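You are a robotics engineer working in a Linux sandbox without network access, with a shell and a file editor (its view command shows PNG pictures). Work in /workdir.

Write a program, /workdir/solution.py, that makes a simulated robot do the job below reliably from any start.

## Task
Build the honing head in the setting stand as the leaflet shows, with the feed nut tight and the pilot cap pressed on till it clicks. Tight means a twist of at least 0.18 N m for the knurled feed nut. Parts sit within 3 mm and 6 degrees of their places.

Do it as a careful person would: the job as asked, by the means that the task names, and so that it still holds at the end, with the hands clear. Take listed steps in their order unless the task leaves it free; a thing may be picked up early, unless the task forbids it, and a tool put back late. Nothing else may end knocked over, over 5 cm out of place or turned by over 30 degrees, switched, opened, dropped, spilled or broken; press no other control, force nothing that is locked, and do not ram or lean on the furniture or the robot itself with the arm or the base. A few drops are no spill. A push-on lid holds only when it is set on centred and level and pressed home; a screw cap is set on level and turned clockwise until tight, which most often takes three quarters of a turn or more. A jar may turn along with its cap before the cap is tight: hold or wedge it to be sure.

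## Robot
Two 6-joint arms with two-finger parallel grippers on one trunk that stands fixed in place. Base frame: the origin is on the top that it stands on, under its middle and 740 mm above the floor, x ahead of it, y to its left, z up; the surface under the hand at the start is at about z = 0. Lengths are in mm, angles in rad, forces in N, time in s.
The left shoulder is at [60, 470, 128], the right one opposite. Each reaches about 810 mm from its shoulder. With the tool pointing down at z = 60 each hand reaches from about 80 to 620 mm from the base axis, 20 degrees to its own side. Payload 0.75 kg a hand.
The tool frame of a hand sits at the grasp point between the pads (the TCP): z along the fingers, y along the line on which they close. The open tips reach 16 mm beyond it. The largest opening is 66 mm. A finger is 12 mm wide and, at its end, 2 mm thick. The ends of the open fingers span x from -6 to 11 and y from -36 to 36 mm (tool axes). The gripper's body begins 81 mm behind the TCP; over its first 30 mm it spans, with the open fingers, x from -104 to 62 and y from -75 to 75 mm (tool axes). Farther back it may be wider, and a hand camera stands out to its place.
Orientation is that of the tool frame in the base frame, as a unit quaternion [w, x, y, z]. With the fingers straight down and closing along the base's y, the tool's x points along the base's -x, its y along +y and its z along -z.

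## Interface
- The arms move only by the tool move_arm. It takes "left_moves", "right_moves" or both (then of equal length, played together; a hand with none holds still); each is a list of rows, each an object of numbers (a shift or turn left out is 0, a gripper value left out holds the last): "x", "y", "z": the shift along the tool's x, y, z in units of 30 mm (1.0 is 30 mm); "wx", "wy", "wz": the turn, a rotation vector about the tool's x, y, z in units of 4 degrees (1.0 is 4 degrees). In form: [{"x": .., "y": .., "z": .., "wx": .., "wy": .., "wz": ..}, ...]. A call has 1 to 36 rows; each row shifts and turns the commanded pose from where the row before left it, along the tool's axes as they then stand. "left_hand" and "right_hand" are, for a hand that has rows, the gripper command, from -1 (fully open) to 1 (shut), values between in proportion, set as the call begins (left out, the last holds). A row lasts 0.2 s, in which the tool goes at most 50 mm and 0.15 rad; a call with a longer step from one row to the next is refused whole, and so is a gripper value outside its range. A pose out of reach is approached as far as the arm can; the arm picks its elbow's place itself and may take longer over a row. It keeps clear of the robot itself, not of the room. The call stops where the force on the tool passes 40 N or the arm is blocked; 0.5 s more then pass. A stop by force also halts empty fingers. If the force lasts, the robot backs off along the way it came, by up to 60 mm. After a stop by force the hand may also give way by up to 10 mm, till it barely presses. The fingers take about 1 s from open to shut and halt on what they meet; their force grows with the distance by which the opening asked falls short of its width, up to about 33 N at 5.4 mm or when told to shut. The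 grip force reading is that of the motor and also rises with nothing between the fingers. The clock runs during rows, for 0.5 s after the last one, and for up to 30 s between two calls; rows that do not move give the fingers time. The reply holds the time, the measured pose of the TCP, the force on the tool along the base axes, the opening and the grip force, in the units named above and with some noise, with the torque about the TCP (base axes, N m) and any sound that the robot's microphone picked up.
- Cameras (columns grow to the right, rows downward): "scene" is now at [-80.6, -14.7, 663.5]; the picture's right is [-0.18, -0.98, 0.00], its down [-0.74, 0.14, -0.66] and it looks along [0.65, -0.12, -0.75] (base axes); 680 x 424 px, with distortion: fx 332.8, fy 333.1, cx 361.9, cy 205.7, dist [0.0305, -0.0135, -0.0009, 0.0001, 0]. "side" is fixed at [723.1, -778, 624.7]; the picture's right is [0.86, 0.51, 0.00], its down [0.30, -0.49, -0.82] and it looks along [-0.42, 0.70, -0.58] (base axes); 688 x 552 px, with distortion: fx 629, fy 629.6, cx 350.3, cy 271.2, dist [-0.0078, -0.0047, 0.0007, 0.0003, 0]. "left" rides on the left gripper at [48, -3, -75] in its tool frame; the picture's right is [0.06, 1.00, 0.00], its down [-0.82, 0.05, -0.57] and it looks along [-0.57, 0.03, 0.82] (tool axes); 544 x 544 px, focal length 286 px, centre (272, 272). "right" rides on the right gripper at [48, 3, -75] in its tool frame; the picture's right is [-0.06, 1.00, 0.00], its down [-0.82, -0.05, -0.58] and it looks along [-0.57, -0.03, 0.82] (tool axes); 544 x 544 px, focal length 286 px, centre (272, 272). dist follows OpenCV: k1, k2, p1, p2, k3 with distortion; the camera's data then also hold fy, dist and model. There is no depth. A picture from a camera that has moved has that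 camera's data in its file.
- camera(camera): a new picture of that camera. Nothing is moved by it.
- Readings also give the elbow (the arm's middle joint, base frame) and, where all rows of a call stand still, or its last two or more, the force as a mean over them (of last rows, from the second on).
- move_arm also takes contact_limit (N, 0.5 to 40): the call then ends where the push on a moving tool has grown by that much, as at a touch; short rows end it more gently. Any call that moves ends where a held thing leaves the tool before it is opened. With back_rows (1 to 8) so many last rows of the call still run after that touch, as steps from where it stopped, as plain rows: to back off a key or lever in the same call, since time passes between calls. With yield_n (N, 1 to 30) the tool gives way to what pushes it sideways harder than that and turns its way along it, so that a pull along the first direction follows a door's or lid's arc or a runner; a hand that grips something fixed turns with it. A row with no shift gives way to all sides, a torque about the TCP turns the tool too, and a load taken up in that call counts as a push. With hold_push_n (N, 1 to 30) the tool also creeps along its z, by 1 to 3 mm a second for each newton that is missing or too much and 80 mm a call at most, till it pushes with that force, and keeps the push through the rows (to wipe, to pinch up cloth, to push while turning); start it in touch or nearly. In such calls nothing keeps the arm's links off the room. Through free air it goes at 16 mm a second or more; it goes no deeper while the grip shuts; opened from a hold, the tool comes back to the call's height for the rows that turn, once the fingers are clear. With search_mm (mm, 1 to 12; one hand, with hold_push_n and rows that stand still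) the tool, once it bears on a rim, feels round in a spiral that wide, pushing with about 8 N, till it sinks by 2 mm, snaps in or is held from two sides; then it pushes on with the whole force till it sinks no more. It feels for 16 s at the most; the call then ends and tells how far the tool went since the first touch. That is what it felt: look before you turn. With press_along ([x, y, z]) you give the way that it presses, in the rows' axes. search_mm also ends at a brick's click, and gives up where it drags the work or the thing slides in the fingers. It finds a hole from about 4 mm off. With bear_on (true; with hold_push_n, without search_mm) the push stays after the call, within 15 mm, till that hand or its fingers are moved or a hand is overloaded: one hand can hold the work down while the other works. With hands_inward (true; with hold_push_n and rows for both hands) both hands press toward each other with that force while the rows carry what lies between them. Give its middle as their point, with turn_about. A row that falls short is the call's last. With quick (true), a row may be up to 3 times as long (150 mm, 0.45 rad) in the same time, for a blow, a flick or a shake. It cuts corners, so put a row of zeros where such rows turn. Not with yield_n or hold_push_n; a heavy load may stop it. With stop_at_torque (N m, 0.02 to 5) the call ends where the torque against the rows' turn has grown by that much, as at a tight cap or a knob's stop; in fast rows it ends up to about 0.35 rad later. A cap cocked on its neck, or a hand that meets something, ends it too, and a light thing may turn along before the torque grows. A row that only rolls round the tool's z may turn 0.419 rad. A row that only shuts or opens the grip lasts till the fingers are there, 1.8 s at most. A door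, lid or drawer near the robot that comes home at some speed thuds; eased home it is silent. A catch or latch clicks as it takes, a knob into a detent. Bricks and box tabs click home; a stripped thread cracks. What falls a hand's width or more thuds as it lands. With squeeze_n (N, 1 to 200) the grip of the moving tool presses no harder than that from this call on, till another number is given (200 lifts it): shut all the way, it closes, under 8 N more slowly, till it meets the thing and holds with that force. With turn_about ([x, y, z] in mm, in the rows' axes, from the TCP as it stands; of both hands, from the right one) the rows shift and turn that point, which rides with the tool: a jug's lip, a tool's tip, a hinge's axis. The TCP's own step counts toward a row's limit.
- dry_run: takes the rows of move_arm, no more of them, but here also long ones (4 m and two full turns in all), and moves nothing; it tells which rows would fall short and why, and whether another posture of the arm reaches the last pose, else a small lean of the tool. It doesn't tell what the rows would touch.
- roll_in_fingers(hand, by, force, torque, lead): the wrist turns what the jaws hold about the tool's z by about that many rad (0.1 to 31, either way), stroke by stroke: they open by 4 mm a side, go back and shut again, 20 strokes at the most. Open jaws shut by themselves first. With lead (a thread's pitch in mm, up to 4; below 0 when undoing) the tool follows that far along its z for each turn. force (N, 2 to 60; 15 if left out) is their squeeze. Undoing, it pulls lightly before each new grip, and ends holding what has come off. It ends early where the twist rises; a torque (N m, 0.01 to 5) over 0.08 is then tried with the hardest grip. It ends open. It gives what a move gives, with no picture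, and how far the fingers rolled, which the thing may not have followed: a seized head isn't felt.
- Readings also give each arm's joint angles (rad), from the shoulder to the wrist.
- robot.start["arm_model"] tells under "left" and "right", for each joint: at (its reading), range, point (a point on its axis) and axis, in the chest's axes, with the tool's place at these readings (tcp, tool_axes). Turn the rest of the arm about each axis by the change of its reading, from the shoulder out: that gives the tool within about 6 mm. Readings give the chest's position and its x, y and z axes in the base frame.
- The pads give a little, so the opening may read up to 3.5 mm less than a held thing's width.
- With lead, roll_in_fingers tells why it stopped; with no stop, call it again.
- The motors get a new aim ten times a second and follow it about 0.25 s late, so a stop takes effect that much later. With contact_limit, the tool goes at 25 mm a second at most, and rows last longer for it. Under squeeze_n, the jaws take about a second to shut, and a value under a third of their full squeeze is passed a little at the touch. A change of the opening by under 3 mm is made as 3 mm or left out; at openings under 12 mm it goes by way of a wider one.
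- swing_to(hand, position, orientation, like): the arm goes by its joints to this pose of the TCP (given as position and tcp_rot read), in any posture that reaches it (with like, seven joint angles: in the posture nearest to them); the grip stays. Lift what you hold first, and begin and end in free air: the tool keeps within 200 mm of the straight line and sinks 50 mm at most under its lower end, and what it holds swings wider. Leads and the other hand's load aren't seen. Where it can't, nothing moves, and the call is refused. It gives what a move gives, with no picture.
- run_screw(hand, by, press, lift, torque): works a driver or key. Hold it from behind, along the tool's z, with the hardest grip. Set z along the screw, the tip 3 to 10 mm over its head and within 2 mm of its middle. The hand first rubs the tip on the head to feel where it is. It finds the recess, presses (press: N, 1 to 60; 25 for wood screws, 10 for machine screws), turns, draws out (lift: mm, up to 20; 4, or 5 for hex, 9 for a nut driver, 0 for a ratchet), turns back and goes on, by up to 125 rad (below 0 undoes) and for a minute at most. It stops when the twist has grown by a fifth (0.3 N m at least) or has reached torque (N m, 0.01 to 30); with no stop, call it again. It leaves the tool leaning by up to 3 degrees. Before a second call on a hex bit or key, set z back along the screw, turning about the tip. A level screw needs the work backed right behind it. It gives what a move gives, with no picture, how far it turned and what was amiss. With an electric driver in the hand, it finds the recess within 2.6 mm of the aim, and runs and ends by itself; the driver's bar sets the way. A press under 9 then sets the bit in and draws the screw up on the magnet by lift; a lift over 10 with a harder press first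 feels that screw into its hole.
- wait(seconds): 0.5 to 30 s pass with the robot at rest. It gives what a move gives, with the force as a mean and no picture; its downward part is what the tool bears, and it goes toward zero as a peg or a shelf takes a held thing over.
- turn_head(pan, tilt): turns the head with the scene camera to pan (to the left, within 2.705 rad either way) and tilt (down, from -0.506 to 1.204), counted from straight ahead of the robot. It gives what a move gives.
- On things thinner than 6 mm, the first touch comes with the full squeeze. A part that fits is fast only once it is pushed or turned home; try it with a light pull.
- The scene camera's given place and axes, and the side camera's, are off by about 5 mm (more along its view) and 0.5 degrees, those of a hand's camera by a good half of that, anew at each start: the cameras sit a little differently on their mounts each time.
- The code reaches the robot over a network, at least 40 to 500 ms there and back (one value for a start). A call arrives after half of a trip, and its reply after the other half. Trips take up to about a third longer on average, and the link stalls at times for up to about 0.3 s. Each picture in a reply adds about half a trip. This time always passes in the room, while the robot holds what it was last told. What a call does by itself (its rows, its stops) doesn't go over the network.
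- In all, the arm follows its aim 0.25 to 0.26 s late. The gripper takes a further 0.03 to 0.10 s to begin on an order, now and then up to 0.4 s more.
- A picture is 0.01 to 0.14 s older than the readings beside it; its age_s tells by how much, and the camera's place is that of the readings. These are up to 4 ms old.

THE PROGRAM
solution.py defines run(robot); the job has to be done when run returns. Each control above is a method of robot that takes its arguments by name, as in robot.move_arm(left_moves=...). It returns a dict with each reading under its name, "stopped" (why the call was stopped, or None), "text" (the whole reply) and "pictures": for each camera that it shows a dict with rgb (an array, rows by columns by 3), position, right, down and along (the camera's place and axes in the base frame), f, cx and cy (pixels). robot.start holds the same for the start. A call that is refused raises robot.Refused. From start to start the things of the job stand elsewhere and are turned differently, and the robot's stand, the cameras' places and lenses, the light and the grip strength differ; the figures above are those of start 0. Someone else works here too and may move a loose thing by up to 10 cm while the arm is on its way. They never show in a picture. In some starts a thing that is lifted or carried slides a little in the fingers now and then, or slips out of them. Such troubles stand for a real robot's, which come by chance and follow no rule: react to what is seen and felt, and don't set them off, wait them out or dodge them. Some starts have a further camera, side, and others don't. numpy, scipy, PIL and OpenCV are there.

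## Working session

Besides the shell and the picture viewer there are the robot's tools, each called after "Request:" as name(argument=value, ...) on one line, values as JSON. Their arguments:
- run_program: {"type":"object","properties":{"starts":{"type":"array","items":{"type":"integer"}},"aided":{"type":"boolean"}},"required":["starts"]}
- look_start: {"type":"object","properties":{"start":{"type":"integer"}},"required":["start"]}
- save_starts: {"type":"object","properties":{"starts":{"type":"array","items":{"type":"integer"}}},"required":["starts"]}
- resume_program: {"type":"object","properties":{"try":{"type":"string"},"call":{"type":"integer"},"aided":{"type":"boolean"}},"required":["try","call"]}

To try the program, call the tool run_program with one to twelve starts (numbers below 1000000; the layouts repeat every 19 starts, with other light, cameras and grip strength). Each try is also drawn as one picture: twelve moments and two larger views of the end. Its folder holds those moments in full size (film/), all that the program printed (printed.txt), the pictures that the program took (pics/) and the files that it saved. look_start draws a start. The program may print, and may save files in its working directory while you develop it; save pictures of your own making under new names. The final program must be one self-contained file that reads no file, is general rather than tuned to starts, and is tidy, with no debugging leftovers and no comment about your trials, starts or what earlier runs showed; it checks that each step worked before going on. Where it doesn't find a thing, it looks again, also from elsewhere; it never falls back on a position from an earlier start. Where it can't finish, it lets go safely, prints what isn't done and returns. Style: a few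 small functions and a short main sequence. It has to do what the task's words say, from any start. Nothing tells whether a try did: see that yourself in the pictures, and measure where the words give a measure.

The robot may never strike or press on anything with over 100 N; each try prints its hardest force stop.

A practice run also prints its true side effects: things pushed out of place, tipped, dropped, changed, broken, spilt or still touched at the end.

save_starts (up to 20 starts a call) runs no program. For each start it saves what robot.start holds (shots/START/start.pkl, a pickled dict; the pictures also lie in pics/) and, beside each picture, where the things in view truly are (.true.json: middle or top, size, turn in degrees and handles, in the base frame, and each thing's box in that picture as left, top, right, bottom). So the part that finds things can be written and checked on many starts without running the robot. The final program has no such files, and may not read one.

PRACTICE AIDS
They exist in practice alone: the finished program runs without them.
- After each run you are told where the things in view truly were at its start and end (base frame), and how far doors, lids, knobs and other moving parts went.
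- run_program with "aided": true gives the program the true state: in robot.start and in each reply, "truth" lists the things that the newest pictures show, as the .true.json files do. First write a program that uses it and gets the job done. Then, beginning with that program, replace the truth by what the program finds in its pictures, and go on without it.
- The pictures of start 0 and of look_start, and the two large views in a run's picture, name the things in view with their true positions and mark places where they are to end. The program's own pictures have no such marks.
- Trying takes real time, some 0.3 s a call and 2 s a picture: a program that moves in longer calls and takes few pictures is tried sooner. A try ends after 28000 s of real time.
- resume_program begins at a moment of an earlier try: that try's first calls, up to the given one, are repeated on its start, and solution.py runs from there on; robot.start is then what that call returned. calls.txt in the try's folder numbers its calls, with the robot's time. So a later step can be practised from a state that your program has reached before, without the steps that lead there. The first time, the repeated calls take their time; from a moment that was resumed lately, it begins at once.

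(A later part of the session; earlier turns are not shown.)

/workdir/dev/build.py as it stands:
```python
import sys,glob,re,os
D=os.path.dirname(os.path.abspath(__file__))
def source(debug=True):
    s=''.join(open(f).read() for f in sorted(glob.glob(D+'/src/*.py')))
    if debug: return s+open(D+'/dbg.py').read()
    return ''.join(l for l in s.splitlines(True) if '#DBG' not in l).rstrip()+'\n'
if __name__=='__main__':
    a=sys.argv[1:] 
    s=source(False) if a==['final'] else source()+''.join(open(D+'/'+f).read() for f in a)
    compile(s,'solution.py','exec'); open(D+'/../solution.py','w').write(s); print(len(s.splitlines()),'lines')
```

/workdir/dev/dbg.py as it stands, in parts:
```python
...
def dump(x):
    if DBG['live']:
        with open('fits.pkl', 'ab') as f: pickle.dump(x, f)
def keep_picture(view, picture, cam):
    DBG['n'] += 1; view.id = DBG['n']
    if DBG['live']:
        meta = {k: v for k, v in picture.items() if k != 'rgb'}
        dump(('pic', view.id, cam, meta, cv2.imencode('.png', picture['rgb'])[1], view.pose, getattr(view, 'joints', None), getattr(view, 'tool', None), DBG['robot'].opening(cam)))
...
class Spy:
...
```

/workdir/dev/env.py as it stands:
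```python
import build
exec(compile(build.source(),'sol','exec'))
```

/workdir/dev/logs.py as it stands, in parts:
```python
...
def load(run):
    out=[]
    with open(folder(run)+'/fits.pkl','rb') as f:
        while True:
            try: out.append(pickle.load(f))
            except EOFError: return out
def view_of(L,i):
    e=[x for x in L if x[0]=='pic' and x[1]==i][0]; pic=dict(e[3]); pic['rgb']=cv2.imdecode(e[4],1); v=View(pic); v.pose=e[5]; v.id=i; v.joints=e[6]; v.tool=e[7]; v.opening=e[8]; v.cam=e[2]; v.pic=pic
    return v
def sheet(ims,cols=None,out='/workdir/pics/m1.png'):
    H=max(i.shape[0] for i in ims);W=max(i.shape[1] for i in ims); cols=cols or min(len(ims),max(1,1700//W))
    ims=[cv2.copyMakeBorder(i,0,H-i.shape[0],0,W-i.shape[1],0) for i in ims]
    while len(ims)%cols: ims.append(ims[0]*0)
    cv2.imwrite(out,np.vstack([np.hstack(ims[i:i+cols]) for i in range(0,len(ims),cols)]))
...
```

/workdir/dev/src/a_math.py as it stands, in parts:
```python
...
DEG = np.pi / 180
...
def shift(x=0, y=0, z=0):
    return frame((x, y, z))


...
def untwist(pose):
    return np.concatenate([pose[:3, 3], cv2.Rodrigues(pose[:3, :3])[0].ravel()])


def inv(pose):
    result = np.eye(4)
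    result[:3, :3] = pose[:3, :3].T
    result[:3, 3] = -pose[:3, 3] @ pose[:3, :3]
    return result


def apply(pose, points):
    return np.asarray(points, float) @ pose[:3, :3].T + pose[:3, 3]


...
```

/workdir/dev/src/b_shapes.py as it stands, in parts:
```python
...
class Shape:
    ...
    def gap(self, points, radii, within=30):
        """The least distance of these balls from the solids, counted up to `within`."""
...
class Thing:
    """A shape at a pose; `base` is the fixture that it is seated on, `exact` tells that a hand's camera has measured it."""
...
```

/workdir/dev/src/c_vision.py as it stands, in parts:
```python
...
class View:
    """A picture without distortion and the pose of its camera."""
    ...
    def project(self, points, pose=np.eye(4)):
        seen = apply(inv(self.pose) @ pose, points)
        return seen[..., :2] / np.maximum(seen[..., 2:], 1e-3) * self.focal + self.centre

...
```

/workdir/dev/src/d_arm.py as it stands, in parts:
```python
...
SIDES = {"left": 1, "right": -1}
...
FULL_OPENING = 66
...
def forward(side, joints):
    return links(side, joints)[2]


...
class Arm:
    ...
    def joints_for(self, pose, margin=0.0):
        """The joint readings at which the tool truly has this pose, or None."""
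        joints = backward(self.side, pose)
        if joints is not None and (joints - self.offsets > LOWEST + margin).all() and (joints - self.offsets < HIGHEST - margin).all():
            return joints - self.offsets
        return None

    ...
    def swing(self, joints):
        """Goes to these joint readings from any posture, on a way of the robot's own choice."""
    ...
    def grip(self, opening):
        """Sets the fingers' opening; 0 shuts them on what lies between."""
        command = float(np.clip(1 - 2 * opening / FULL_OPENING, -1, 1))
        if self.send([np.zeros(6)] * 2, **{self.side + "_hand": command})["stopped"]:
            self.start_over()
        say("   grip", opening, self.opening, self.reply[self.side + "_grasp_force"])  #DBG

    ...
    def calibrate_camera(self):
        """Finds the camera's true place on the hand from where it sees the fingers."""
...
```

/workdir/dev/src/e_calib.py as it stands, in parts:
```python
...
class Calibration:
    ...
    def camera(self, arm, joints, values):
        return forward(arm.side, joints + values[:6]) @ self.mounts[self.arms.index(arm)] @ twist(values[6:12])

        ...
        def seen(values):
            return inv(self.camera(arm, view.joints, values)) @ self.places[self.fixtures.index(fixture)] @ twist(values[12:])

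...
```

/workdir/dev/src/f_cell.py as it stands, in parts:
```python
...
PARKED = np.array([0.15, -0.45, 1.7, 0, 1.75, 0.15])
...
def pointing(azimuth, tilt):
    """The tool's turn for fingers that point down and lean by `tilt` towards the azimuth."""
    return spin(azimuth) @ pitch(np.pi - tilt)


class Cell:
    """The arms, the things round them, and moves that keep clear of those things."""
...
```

```bash
cd /workdir; grep -B12 -A14 "BLOCKED" runs/022_*/log.txt | grep "BLOCKED\|TRUTH" | cut -c10-260; echo; grep -B6 -A3 "it is not where" runs/022_start11/log.txt runs/022_start16/log.txt | cut -c10-200
```

```text
start1/log.txt-   TRUTH stone [([285.0, -100.0, 137.0], -1.0, 0), ([270.0, -117.0, 79.0], -91.0, 0), ([270.0, -82.0, 79.0], 89.0, 0), ([252.0, -100.0, 79.0], 180.0, 0)]
start1/log.txt:== BLOCKED | call 171 t 248.10 cpu 18.04 MB 181
start1/log.txt-   TRUTH stone [([285.0, -100.0, 131.0], -1.0, 1), ([270.0, -117.0, 79.0], -91.0, 0), ([270.0, -82.0, 79.0], 89.0, 0), ([252.0, -100.0, 79.0], 180.0, 0)]
start1/log.txt-   TRUTH stone [([284.0, -101.0, 138.0], -1.0, 1), ([270.0, -117.0, 79.0], -91.0, 0), ([270.0, -82.0, 79.0], 89.0, 0), ([252.0, -100.0, 79.0], 180.0, 0)]
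start1/log.txt:== BLOCKED | call 183 t 259.20 cpu 18.70 MB 181
start1/log.txt-   TRUTH stone [([285.0, -101.0, 131.0], -1.0, 1), ([270.0, -117.0, 79.0], -91.0, 0), ([270.0, -82.0, 79.0], 89.0, 0), ([252.0, -100.0, 79.0], 180.0, 0)]
start11/log.txt-   TRUTH spring [([218.0, -104.0, 190.0], 95.0, 6)]
start11/log.txt:== BLOCKED | call 322 t 431.50 cpu 37.10 MB 184
start11/log.txt-   TRUTH spring [([219.0, -102.0, 180.0], 95.0, 7)]
start11/log.txt-   TRUTH spring [([218.0, -104.0, 187.0], 95.0, 5)]
start13/log.txt-   TRUTH stone [([240.0, 65.0, 61.0], -180.0, 0), ([270.0, -117.0, 79.0], -88.0, 0), ([270.0, -82.0, 79.0], 90.0, 0), ([253.0, -100.0, 79.0], 180.0, 0)]
start13/log.txt:== BLOCKED | call 177 t 246.90 cpu 21.67 MB 181
start13/log.txt-   TRUTH stone [([241.0, 64.0, 57.0], -180.0, 1), ([270.0, -117.0, 79.0], -88.0, 0), ([270.0, -82.0, 79.0], 90.0, 0), ([253.0, -100.0, 79.0], 180.0, 0)]
start16/log.txt-   TRUTH body [([270.0, -51.0, 124.0], 0.0, 0)]
start16/log.txt:== BLOCKED | call 53 t 85.70 cpu 5.20 MB 181
start16/log.txt-   TRUTH body [([270.0, -52.0, 109.0], 0.0, 2)]
start16/log.txt-   TRUTH body [([270.0, -50.0, 126.0], 0.0, 0)]

start11/log.txt-   TRUTH spring [([196.0, -170.0, 9.0], 79.0, 0)]
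start11/log.txt-grasp spring right 5.85 [ 0.    0.42 -0.91] 16
start11/log.txt-   grip 30 30.00 0.20
start11/log.txt-   travel right 9 2 [ 0.97 -0.18  2.44  0.46  0.56 -0.93]
start11/log.txt-   fit #62 spring 0.11 134 [ 0.96 -0.4  -0.04] [-0.   -0.03 -0.  ]
start11/log.txt-   TRUTH spring [([265.0, -202.0, 9.0], 80.0, 0)]
start11/log.txt:== TROUBLE it is not where it was seen | call 294 t 395.20 cpu 34.12 MB 183
start11/log.txt-== trouble | call 294 t 395.20 cpu 34.12 MB 183
start11/log.txt-   travel right 17 0 [ 0.15 -0.45  1.7   0.    1.75  0.15]
start11/log.txt-MOVED spring [ 195.81 -169.25    9.  ] {'name': 'feed spring', 'centre': [265.0, -202.0, 9.0], 'size': [16.0, 16.0, 18.0], 'yaw': 80.0, 'tilt': 0, 'foot_top_z': [0.0, 18.0]}

start16/log.txt-   fit #93 strip 0.42 337 [ 6.42 40.96  0.09] [ 0.15 -0.2  -0.16]
start16/log.txt-grasp cap right 1.73 [ 0.  0. -1.] 18
start16/log.txt-   grip 32 32.00 0.10
start16/log.txt-   travel right 11 0 [0.61 0.33 1.69 0.01 1.15 0.02]
start16/log.txt-   fit #94 cap 0.02 129 [ 0.98 -0.69  0.05] [ 0.   -0.01  0.02]
start16/log.txt-   TRUTH cap [([405.0, -301.0, 9.0], -74.0, 0)]
start16/log.txt:== TROUBLE it is not where it was seen | call 491 t 744.00 cpu 39.89 MB 183
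start16/log.txt-== trouble | call 491 t 744.00 cpu 39.89 MB 183
start16/log.txt-   travel right 12 0 [ 0.15 -0.45  1.7   0.    1.75  0.15]
start16/log.txt-MOVED cap [ 405.82 -227.34    9.  ] {'name': 'pilot cap', 'centre': [405.0, -301.0, 9.0], 'size': [18.0, 18.0, 18.0], 'yaw': -74.0, 'tilt': 0, 'foot_top_z': [0.0, 18.0]}
```

```bash
cd /workdir/dev; cat > v1.py <<'E'
from logs import *
ims=[]
for r in sys.argv[1:]:
    L=load(r); i=[x[1] for x in L if x[0]=='pic' and x[2]=='scene'][0]; v=view_of(L,i)
    ims.append(cv2.resize(v.image[:,:,::-1].clip(0,255).astype(np.uint8),None,fx=1.3,fy=1.3,interpolation=cv2.INTER_CUBIC))
sheet(ims,2)
E
OMP_NUM_THREADS=1 python3 v1.py 22_14 22_10 22_4 22_17 22_1 22_16
```

```text
(no output)
```

View /workdir/pics/m1.png

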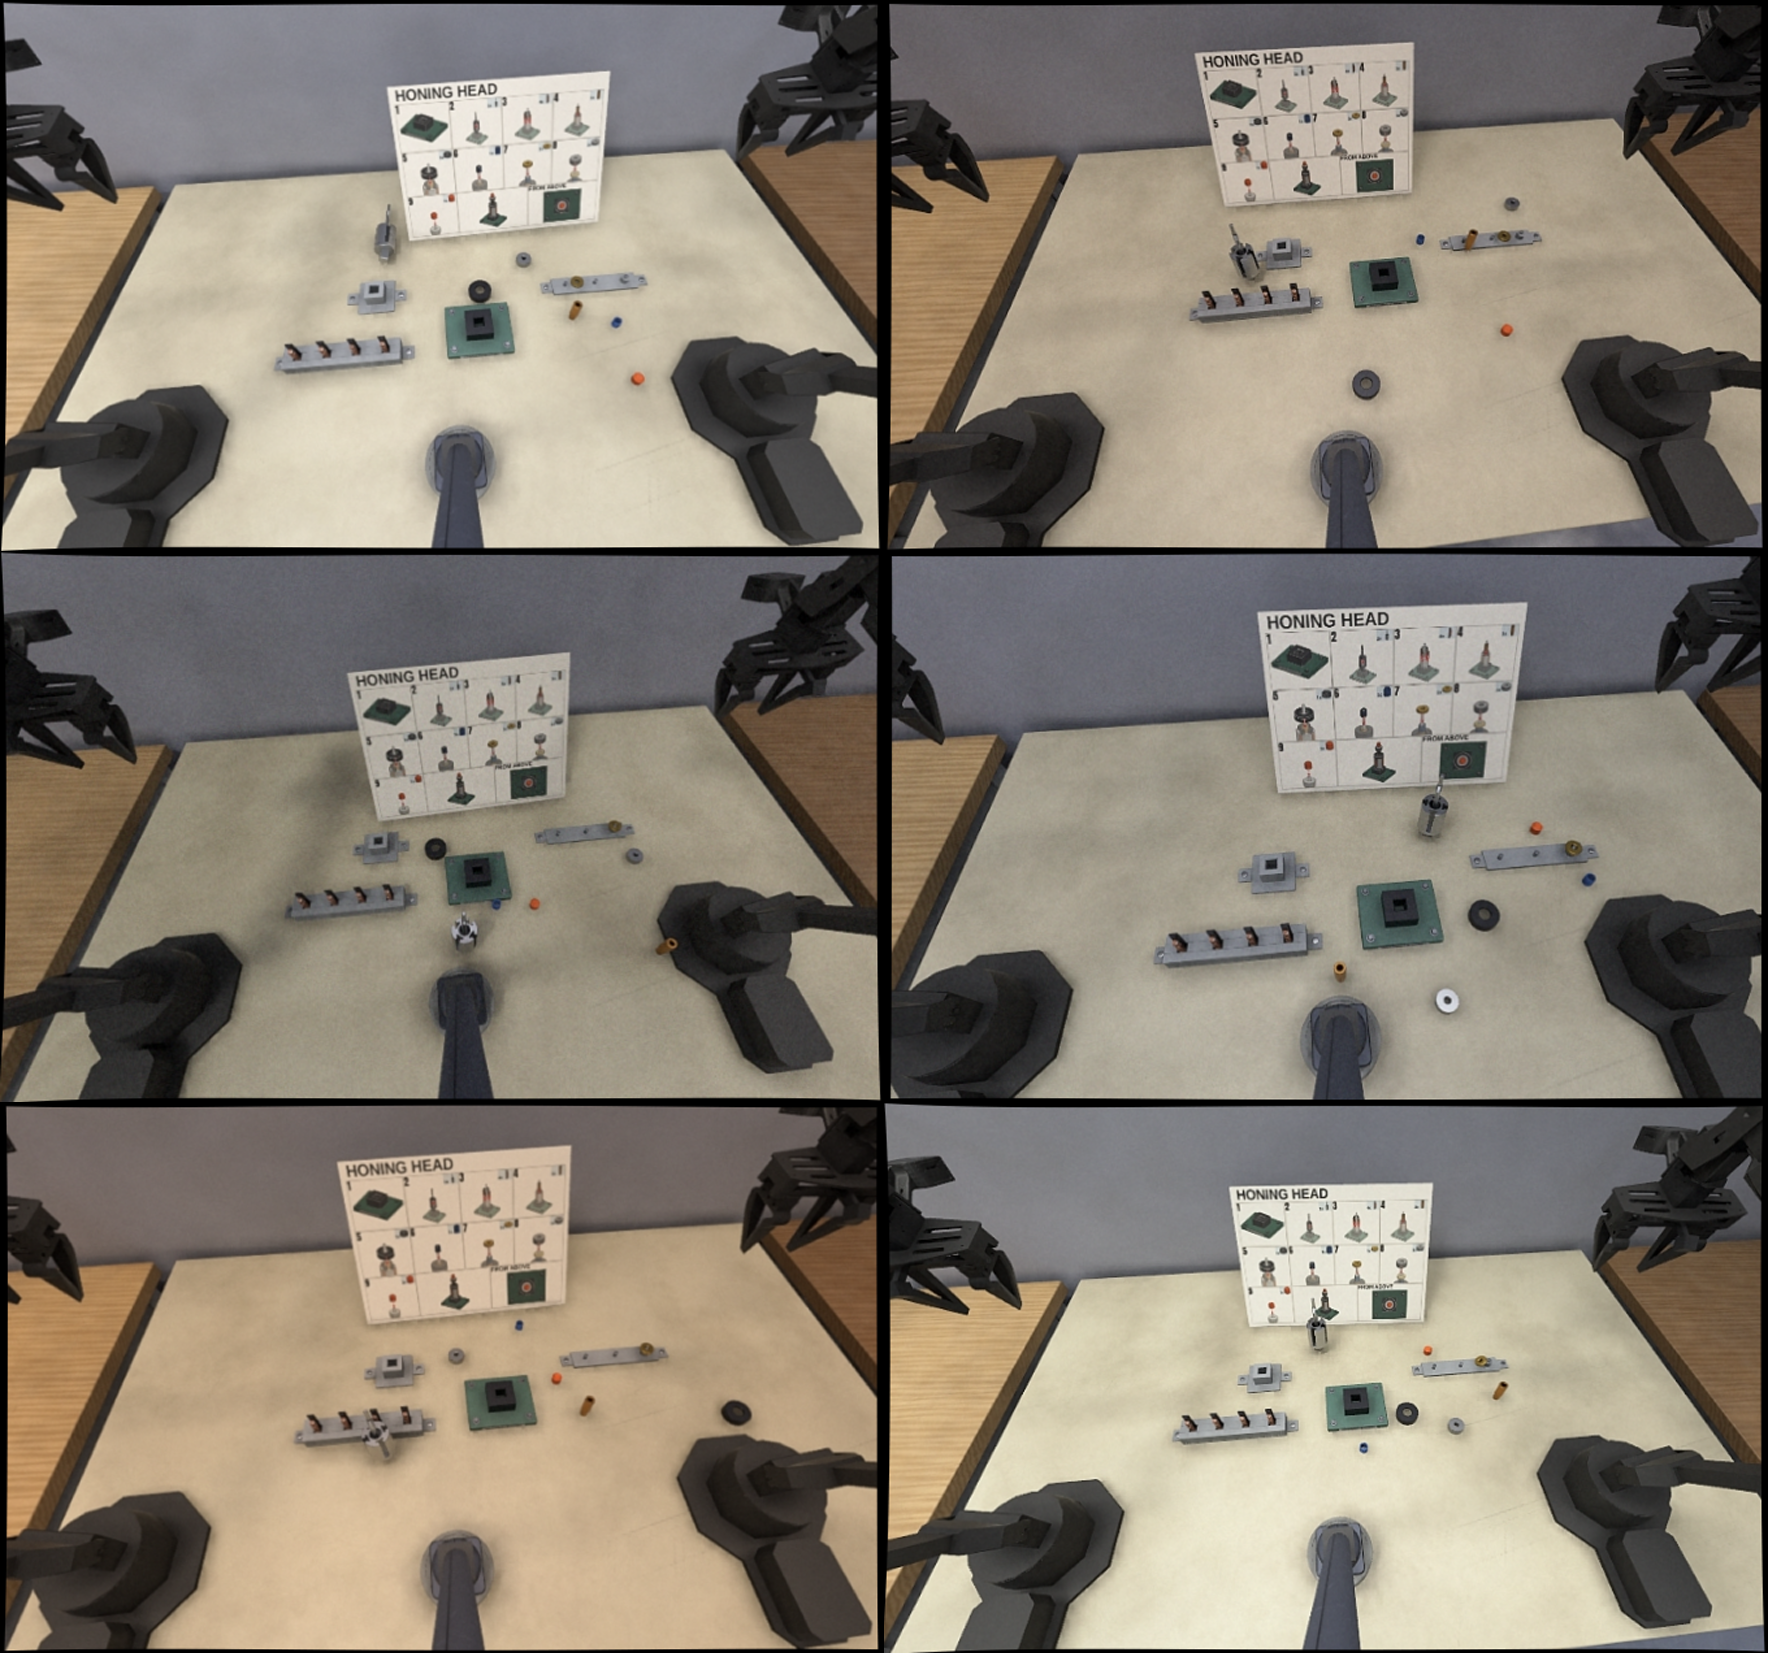

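```bash
cd /workdir; awk '/examined washer/{n++} n==2' runs/022_start10/log.txt | cut -c1-160 | head -22; grep layout runs/022_start10/log.txt | grep -o "'strip.*"; cd dev; OMP_NUM_THREADS=1 python3 logs.py 22_10 420 62:washer 63:washer 65:washer 66:washer 67:washer 65 66 67
```

```text
examined washer 0.57 [ 398.93 -373.64    7.95] [-0.  0.  1.]
   TRUTH washer [([403.0, -368.0, 9.0], -95.0, 0)]
   fit #66 nut 0.61 99 [ 3.56  6.63 -0.15] [ 0.01 -0.01 -0.02]
   fit #67 nut 0.00 0 [0. 0. 0.] [0. 0. 0.]
   fit #66 strip 0.22 168 [-4.31 22.66  0.06] [ 0.01  0.   -0.53]
   fit #67 strip 0.34 326 [-4.1  22.98 -0.62] [ 0.06  0.08 -0.62]
grasp washer right 6.81 [ 0.  0. -1.] 26
   grip 40 40.00 0.00
   travel right 15 0 [ 0.3   0.12  1.98 -0.    1.01 -1.27]
   fit #68 washer 0.58 113 [-0.42  1.29 -1.65] [-0.04  0.02  0.01]
   TRUTH washer [([403.0, -368.0, 9.0], -95.0, 0)]
   glide [1.81 1.16 1.7 ] [1.0, 1.1, 3.2]
   glide [0.58 0.96 0.18] [0.5, 0.5, 1.7]
   glide [-0.33  0.55  1.94] [0.2, 0.6, 9.0]
   glide [-0.23  0.55  1.95] [-1.3, -0.6, 11.9]
   grip 0 34.20 20.90
   grip 40 40.00 0.00
== TROUBLE the fingers did not close on it | call 327 t 444.30 cpu 34.32 MB 181
== trouble | call 327 t 444.30 cpu 34.32 MB 181
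   travel right 14 0 [ 0.15 -0.45  1.7   0.    1.75  0.15]
   travel right 7 0 [ 0.3   0.    1.84 -0.    1.27 -0.22]
   travel right 8 0 [ 0.48 -0.27  2.39 -0.32  0.61  0.7 ]
'strip': array([ 400., -390.,    0.])}
```

View /workdir/pics/m1.png

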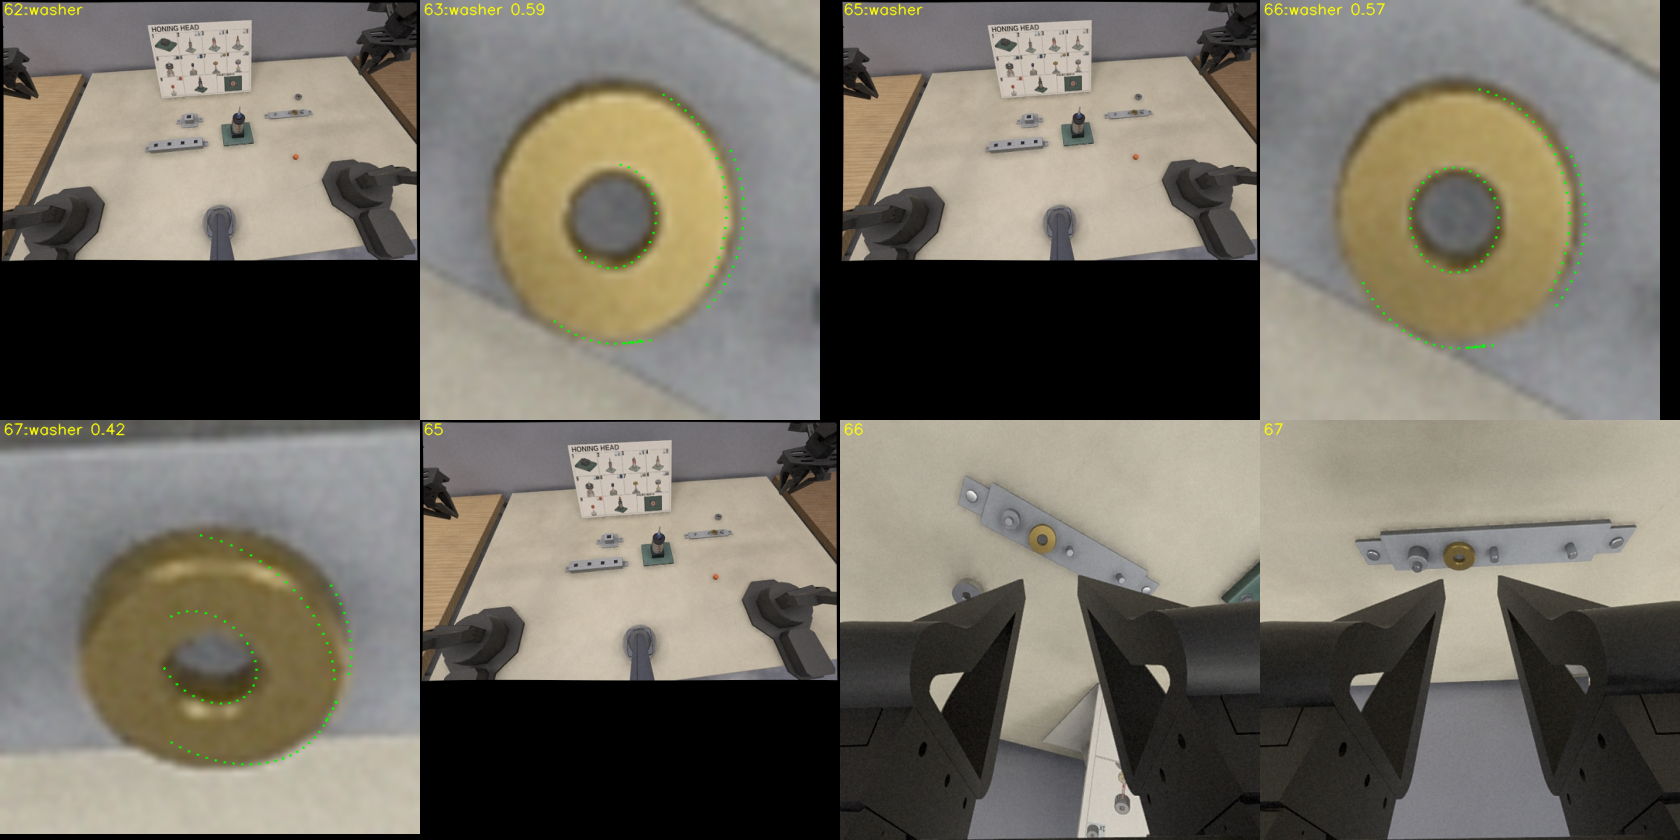

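```bash
cd /workdir/dev
cat > c1.py <<'E'
from logs import *
def silhouette(v,t):
    m=np.zeros(v.image.shape[:2],np.uint8)
    for h in t.shape.hulls:
        if (apply(inv(v.pose)@t.pose,h)[:,2]>10).all(): cv2.fillConvexPoly(m,cv2.convexHull((v.project(h,t.pose)*8).round().astype(np.int32)),1,8,3)
    return m
D={}
for r in ['21_0']+['22_%d'%s for s in (14,5,10,4,17,1,11,13,16)]:
    L=load(r); seen={}
    for f in L:
        if f[0]=='fit' and f[8]>0.5 and f[2][0]!='fingers' and seen.get(f[2][0],0)<4 and f[9]>90 and (f[2][0] in('stand','rack','stone') or f[6][2,3]<25):
            k=f[2][0]; seen[k]=seen.get(k,0)+1; v=view_of(L,f[1]); v.pose=f[10]
            m=cv2.erode(silhouette(v,Thing(k,f[6])),np.ones((3,3)))
            im=cv2.GaussianBlur(v.image,(0,0),0.8)+4
            top=im[:270].reshape(-1,3); top=top[top.sum(1)>np.percentile(top.sum(1),30)]; tab=np.median(top,0)
            m[280:]=0
            lg=np.log(im/tab); F=np.dstack([lg[...,0]-lg[...,1],lg[...,2]-lg[...,1],lg[...,1]])
            D.setdefault(k,[]).append(F[m>0][::max(1,m.sum()//400)]); D.setdefault('table',[]).append(F[5:250:25,5::40].reshape(-1,3))
    for i in [x[1] for x in L if x[0]=='pic' and x[2]=='scene'][:1]:
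        v=view_of(L,i); print(r,np.median(v.image[200:330,200:480],(0,1)),tab)
pickle.dump(D,open('cols.pkl','wb'))
im=np.full((900,1500,3),255,np.uint8)
cols=dict(table=(150,200,200),stand=(0,160,0),rack=(200,200,0),stone=(0,0,120),body=(120,120,120),cone=(0,90,160),cup=(0,0,0),spring=(255,0,0),washer=(0,200,200),nut=(255,0,255),cap=(0,100,255),strip=(200,200,0),holder=(200,200,0))
for k,a in D.items():
    a=np.vstack(a); print(k,len(a),np.percentile(a,[10,50,90],axis=0).T.round(2).tolist())
    for p in a[::max(1,len(a)//1500)]:
        cv2.circle(im,(int(330+p[0]*380),int(480-p[1]*380)),1,cols[k],-1); cv2.circle(im,(int(1150+(p[0]-p[1])*200),int(200-p[2]*280)),1,cols[k],-1)
cv2.imwrite('/workdir/pics/m1.png',im)
E
OMP_NUM_THREADS=1 python3 c1.py
```

```text
21_0 [185.14 180.12 159.94] [200.75 189.11 164.19]
22_14 [206.31 196.94 174.59] [175.77 171.01 149.84]
22_5 [211.   205.28 183.25] [192.32 190.77 174.99]
22_10 [184.44 171.   149.74] [171.61 163.48 144.46]
22_4 [141.38 134.   115.47] [143.45 137.19 121.76]
22_17 [160.96 155.07 140.  ] [186.84 178.05 156.48]
22_1 [197.15 172.   139.43] [171.74 164.72 142.74]
22_11 [168.   153.1  131.03] [166.07 155.08 137.31]
22_13 [154.06 153.17 137.22] [170.06 169.09 150.87]
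22_16 [218.68 211.76 183.47] [209.76 205.4  181.05]
stand 16203 [[-0.31, -0.22, -0.05], [0.05, 0.07, 0.2], [-1.43, -0.62, -0.4]]
table 40320 [[-0.06, -0.0, 0.01], [-0.02, 0.0, 0.11], [-0.86, -0.04, 0.09]]
body 15050 [[-0.07, -0.04, -0.0], [0.0, 0.11, 0.18], [-1.29, -0.56, -0.02]]
stone 15058 [[-0.03, 0.12, 0.41], [-0.19, -0.02, 0.12], [-2.05, -1.3, -0.38]]
rack 14936 [[-0.07, -0.05, -0.0], [0.01, 0.12, 0.16], [-1.1, -0.4, -0.11]]
cone 11296 [[0.19, 0.3, 0.37], [-0.64, -0.46, -0.22], [-1.45, -0.83, -0.53]]
cap 15434 [[0.51, 0.69, 0.75], [-0.52, -0.41, -0.23], [-1.06, -0.72, -0.52]]
cup 11076 [[-0.06, -0.04, 0.01], [0.0, 0.19, 0.24], [-1.75, -1.26, -0.89]]
spring 11482 [[-0.49, -0.33, -0.13], [0.33, 0.56, 0.69], [-1.78, -1.0, -0.6]]
washer 9586 [[0.07, 0.14, 0.16], [-0.53, -0.47, -0.19], [-0.93, -0.62, -0.28]]
strip 3679 [[-0.07, -0.06, 0.01], [0.0, 0.14, 0.16], [-0.91, -0.29, -0.13]]
holder 1346 [[-0.07, -0.06, -0.01], [0.05, 0.14, 0.17], [-1.15, -0.43, -0.23]]
nut 3370 [[-0.06, -0.02, 0.0], [-0.01, 0.11, 0.17], [-0.97, -0.48, 0.15]]
```

View /workdir/pics/m1.png

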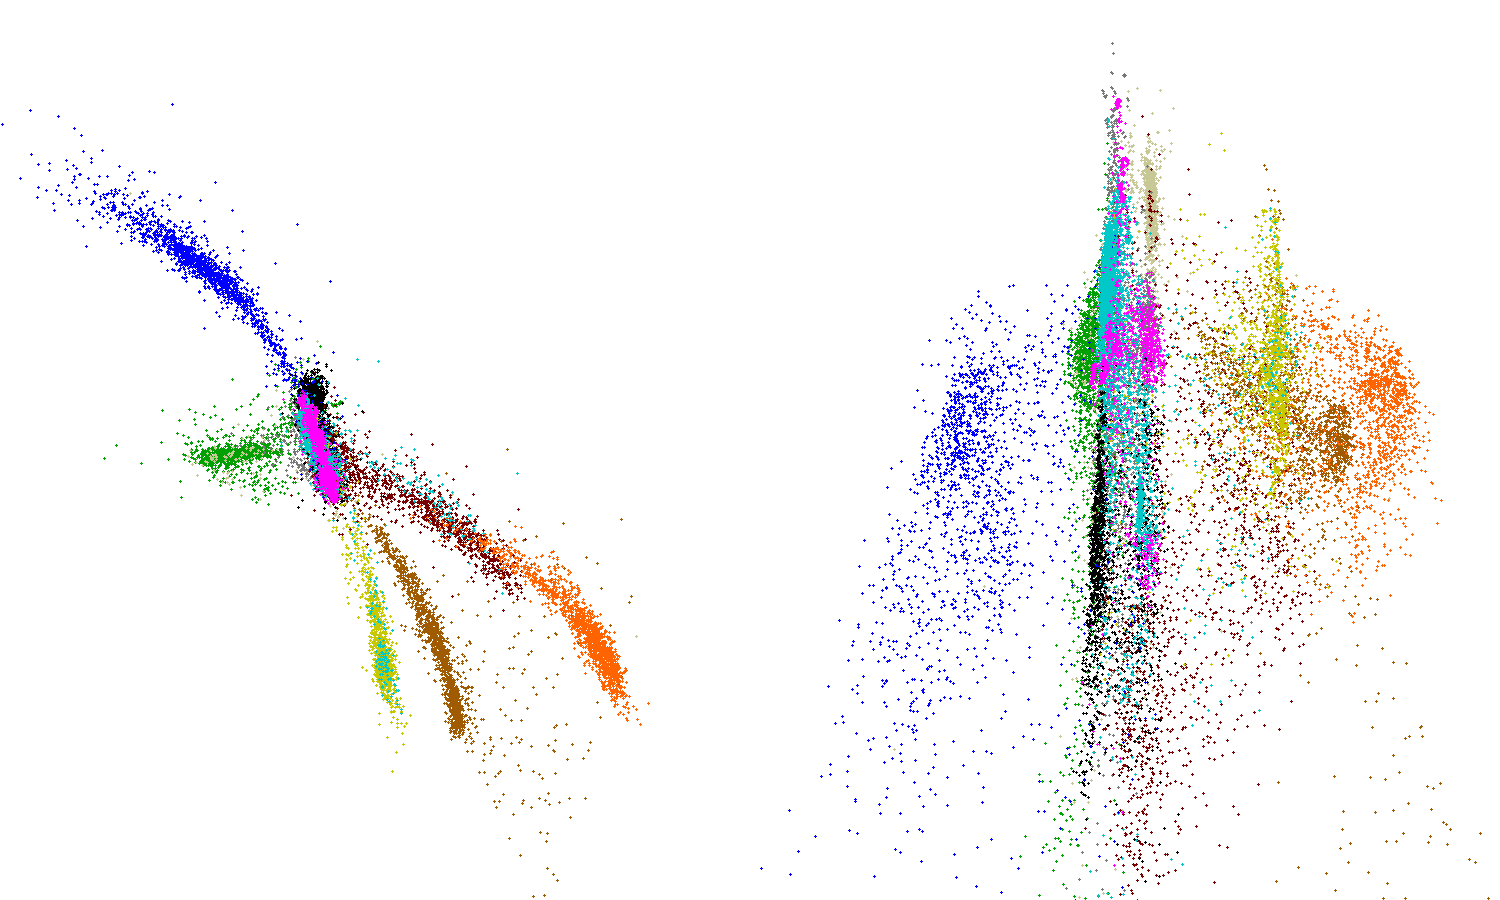

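```bash
cd /workdir/dev; grep "fit #1[01] body" ../runs/022_start14/log.txt | cut -c1-100; OMP_NUM_THREADS=1 python3 logs.py 22_14 560 10:body 11:body 11:body- 13:body 14:body- 14
```

```text
   fit #11 body 0.14 439 [-9.82 -3.54 57.02] [-0.01  0.03 73.03]
   fit #11 body 0.31 451 [-72.16  11.5   77.38] [126.44  -1.68 127.55]
```

View /workdir/pics/m1.png

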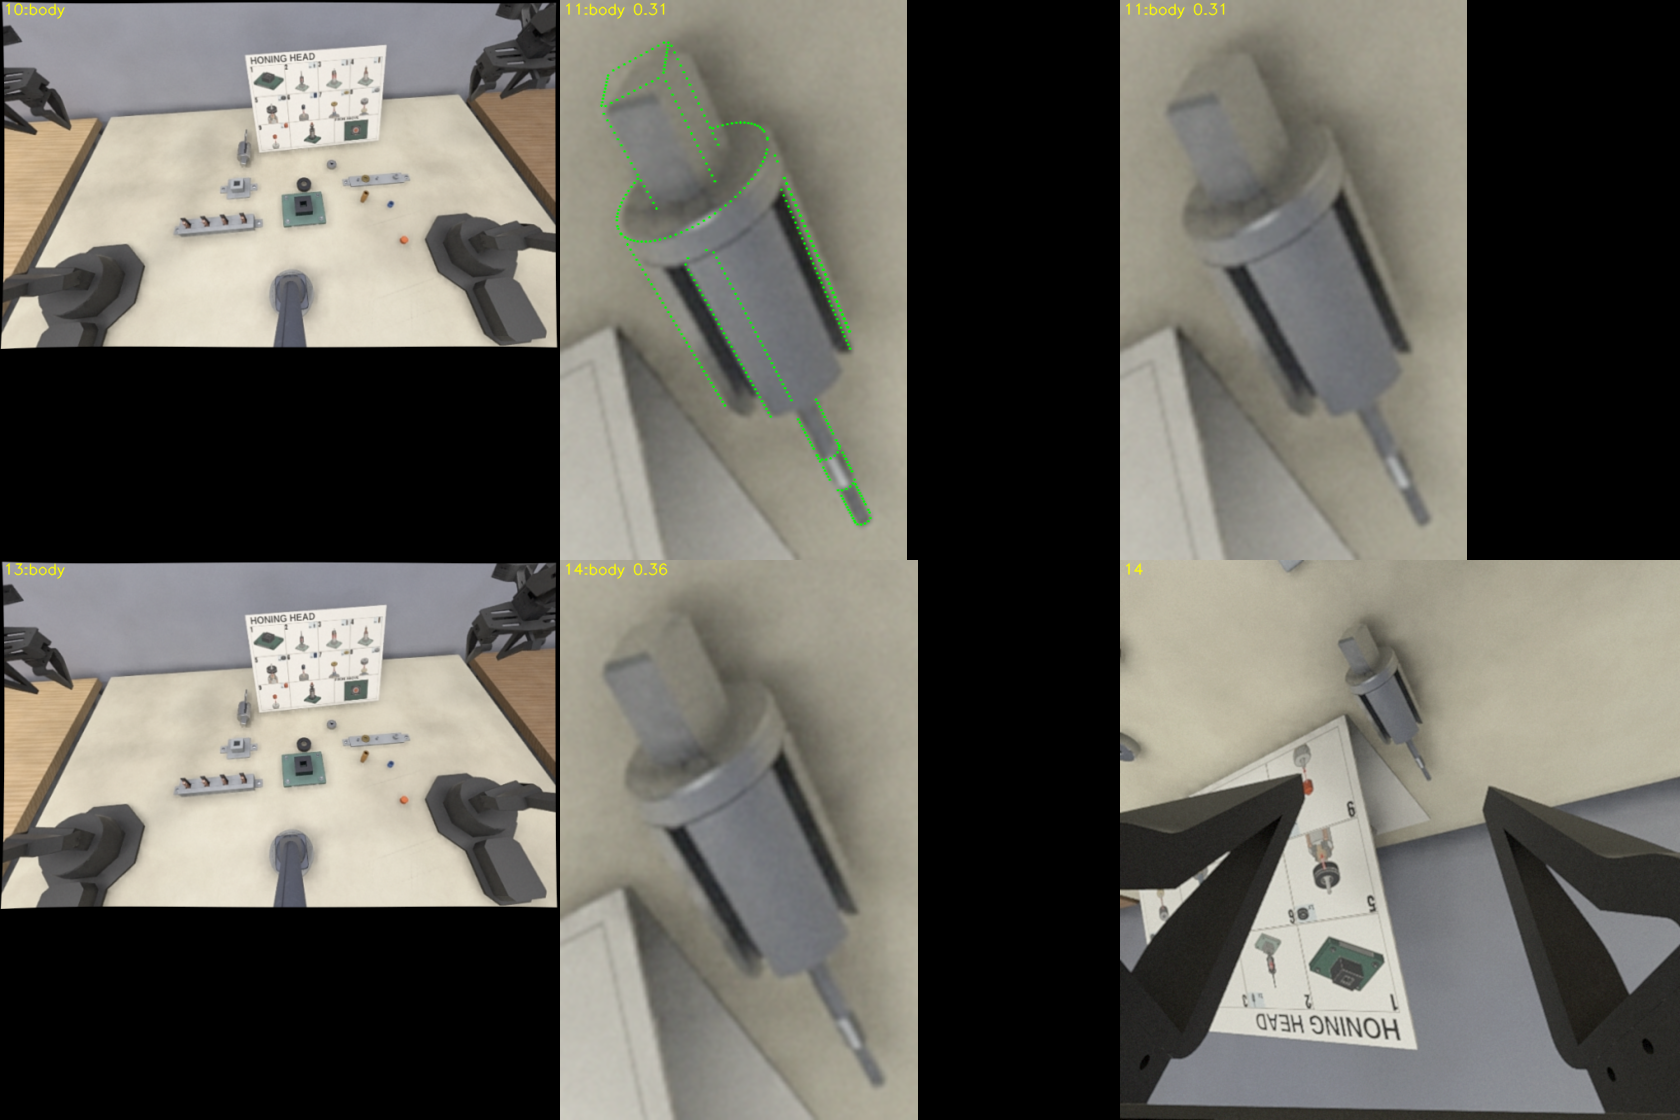

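```bash
cd /workdir/dev; cat > x6.py <<'E'

def run(robot):
    robot = Spy(robot); cell = Cell(robot); rng = np.random.default_rng(int(robot.start['left_position'][0] * 10))
    for arm in cell.arms:
        arm.grip(FULL_OPENING); arm.swing(PARKED)
    for arm in cell.arms: arm.calibrate_camera()
    for pan, tilt in ((-0.1, 0.97), (-0.5, 1.15), (0.3, 1.1)):
        robot.turn_head(pan=pan, tilt=tilt)
        pic = robot.camera(camera='scene')['pictures']['scene']; keep_picture(View(pic), pic, 'scene')
    out = []
    for n in range(4000):
        arm = cell.arms[n % 2]
        if len(out) >= 110: break
        centre = [(60, 0), (60, 330 * SIDES[arm.side]), (-60, 0)][rng.integers(3)]
        tool = shift(centre[0] + rng.uniform(-130, 170), centre[1] + rng.uniform(-200, 200), rng.uniform(15, 250)) @ pointing(rng.uniform(0, 6.3), rng.uniform(-0.6, 1.1))
        j = arm.joints_for(tool)
        if j is None: continue
        g = cell.gap(arm, j, 66, within=100)
        if not -15 < g < 70: continue
        poses = [forward(arm.side, q) for q in np.linspace(arm.aim, j, 9)]
        rows = [dict(zip(("x", "y", "z", "wx", "wy", "wz"), map(float, np.r_[row[:3] / 30, row[3:] / (4 * DEG)]))) for row in (untwist(inv(a) @ b) for a, b in zip(poses, poses[1:]))]
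        try: r = robot.r.dry_run(**{arm.side + '_moves': rows})
        except robot.Refused as e: r = {'text': 'REFUSED ' + str(e)}
        out.append((arm.side, arm.aim, j, g, r['text'], {k: v for k, v in r.items() if k not in ('text', 'pictures', 'truth')}))
    pickle.dump(out, open('dry.pkl', 'wb'))
E
python3 build.py x6.py
```

```text
1538 lines
```

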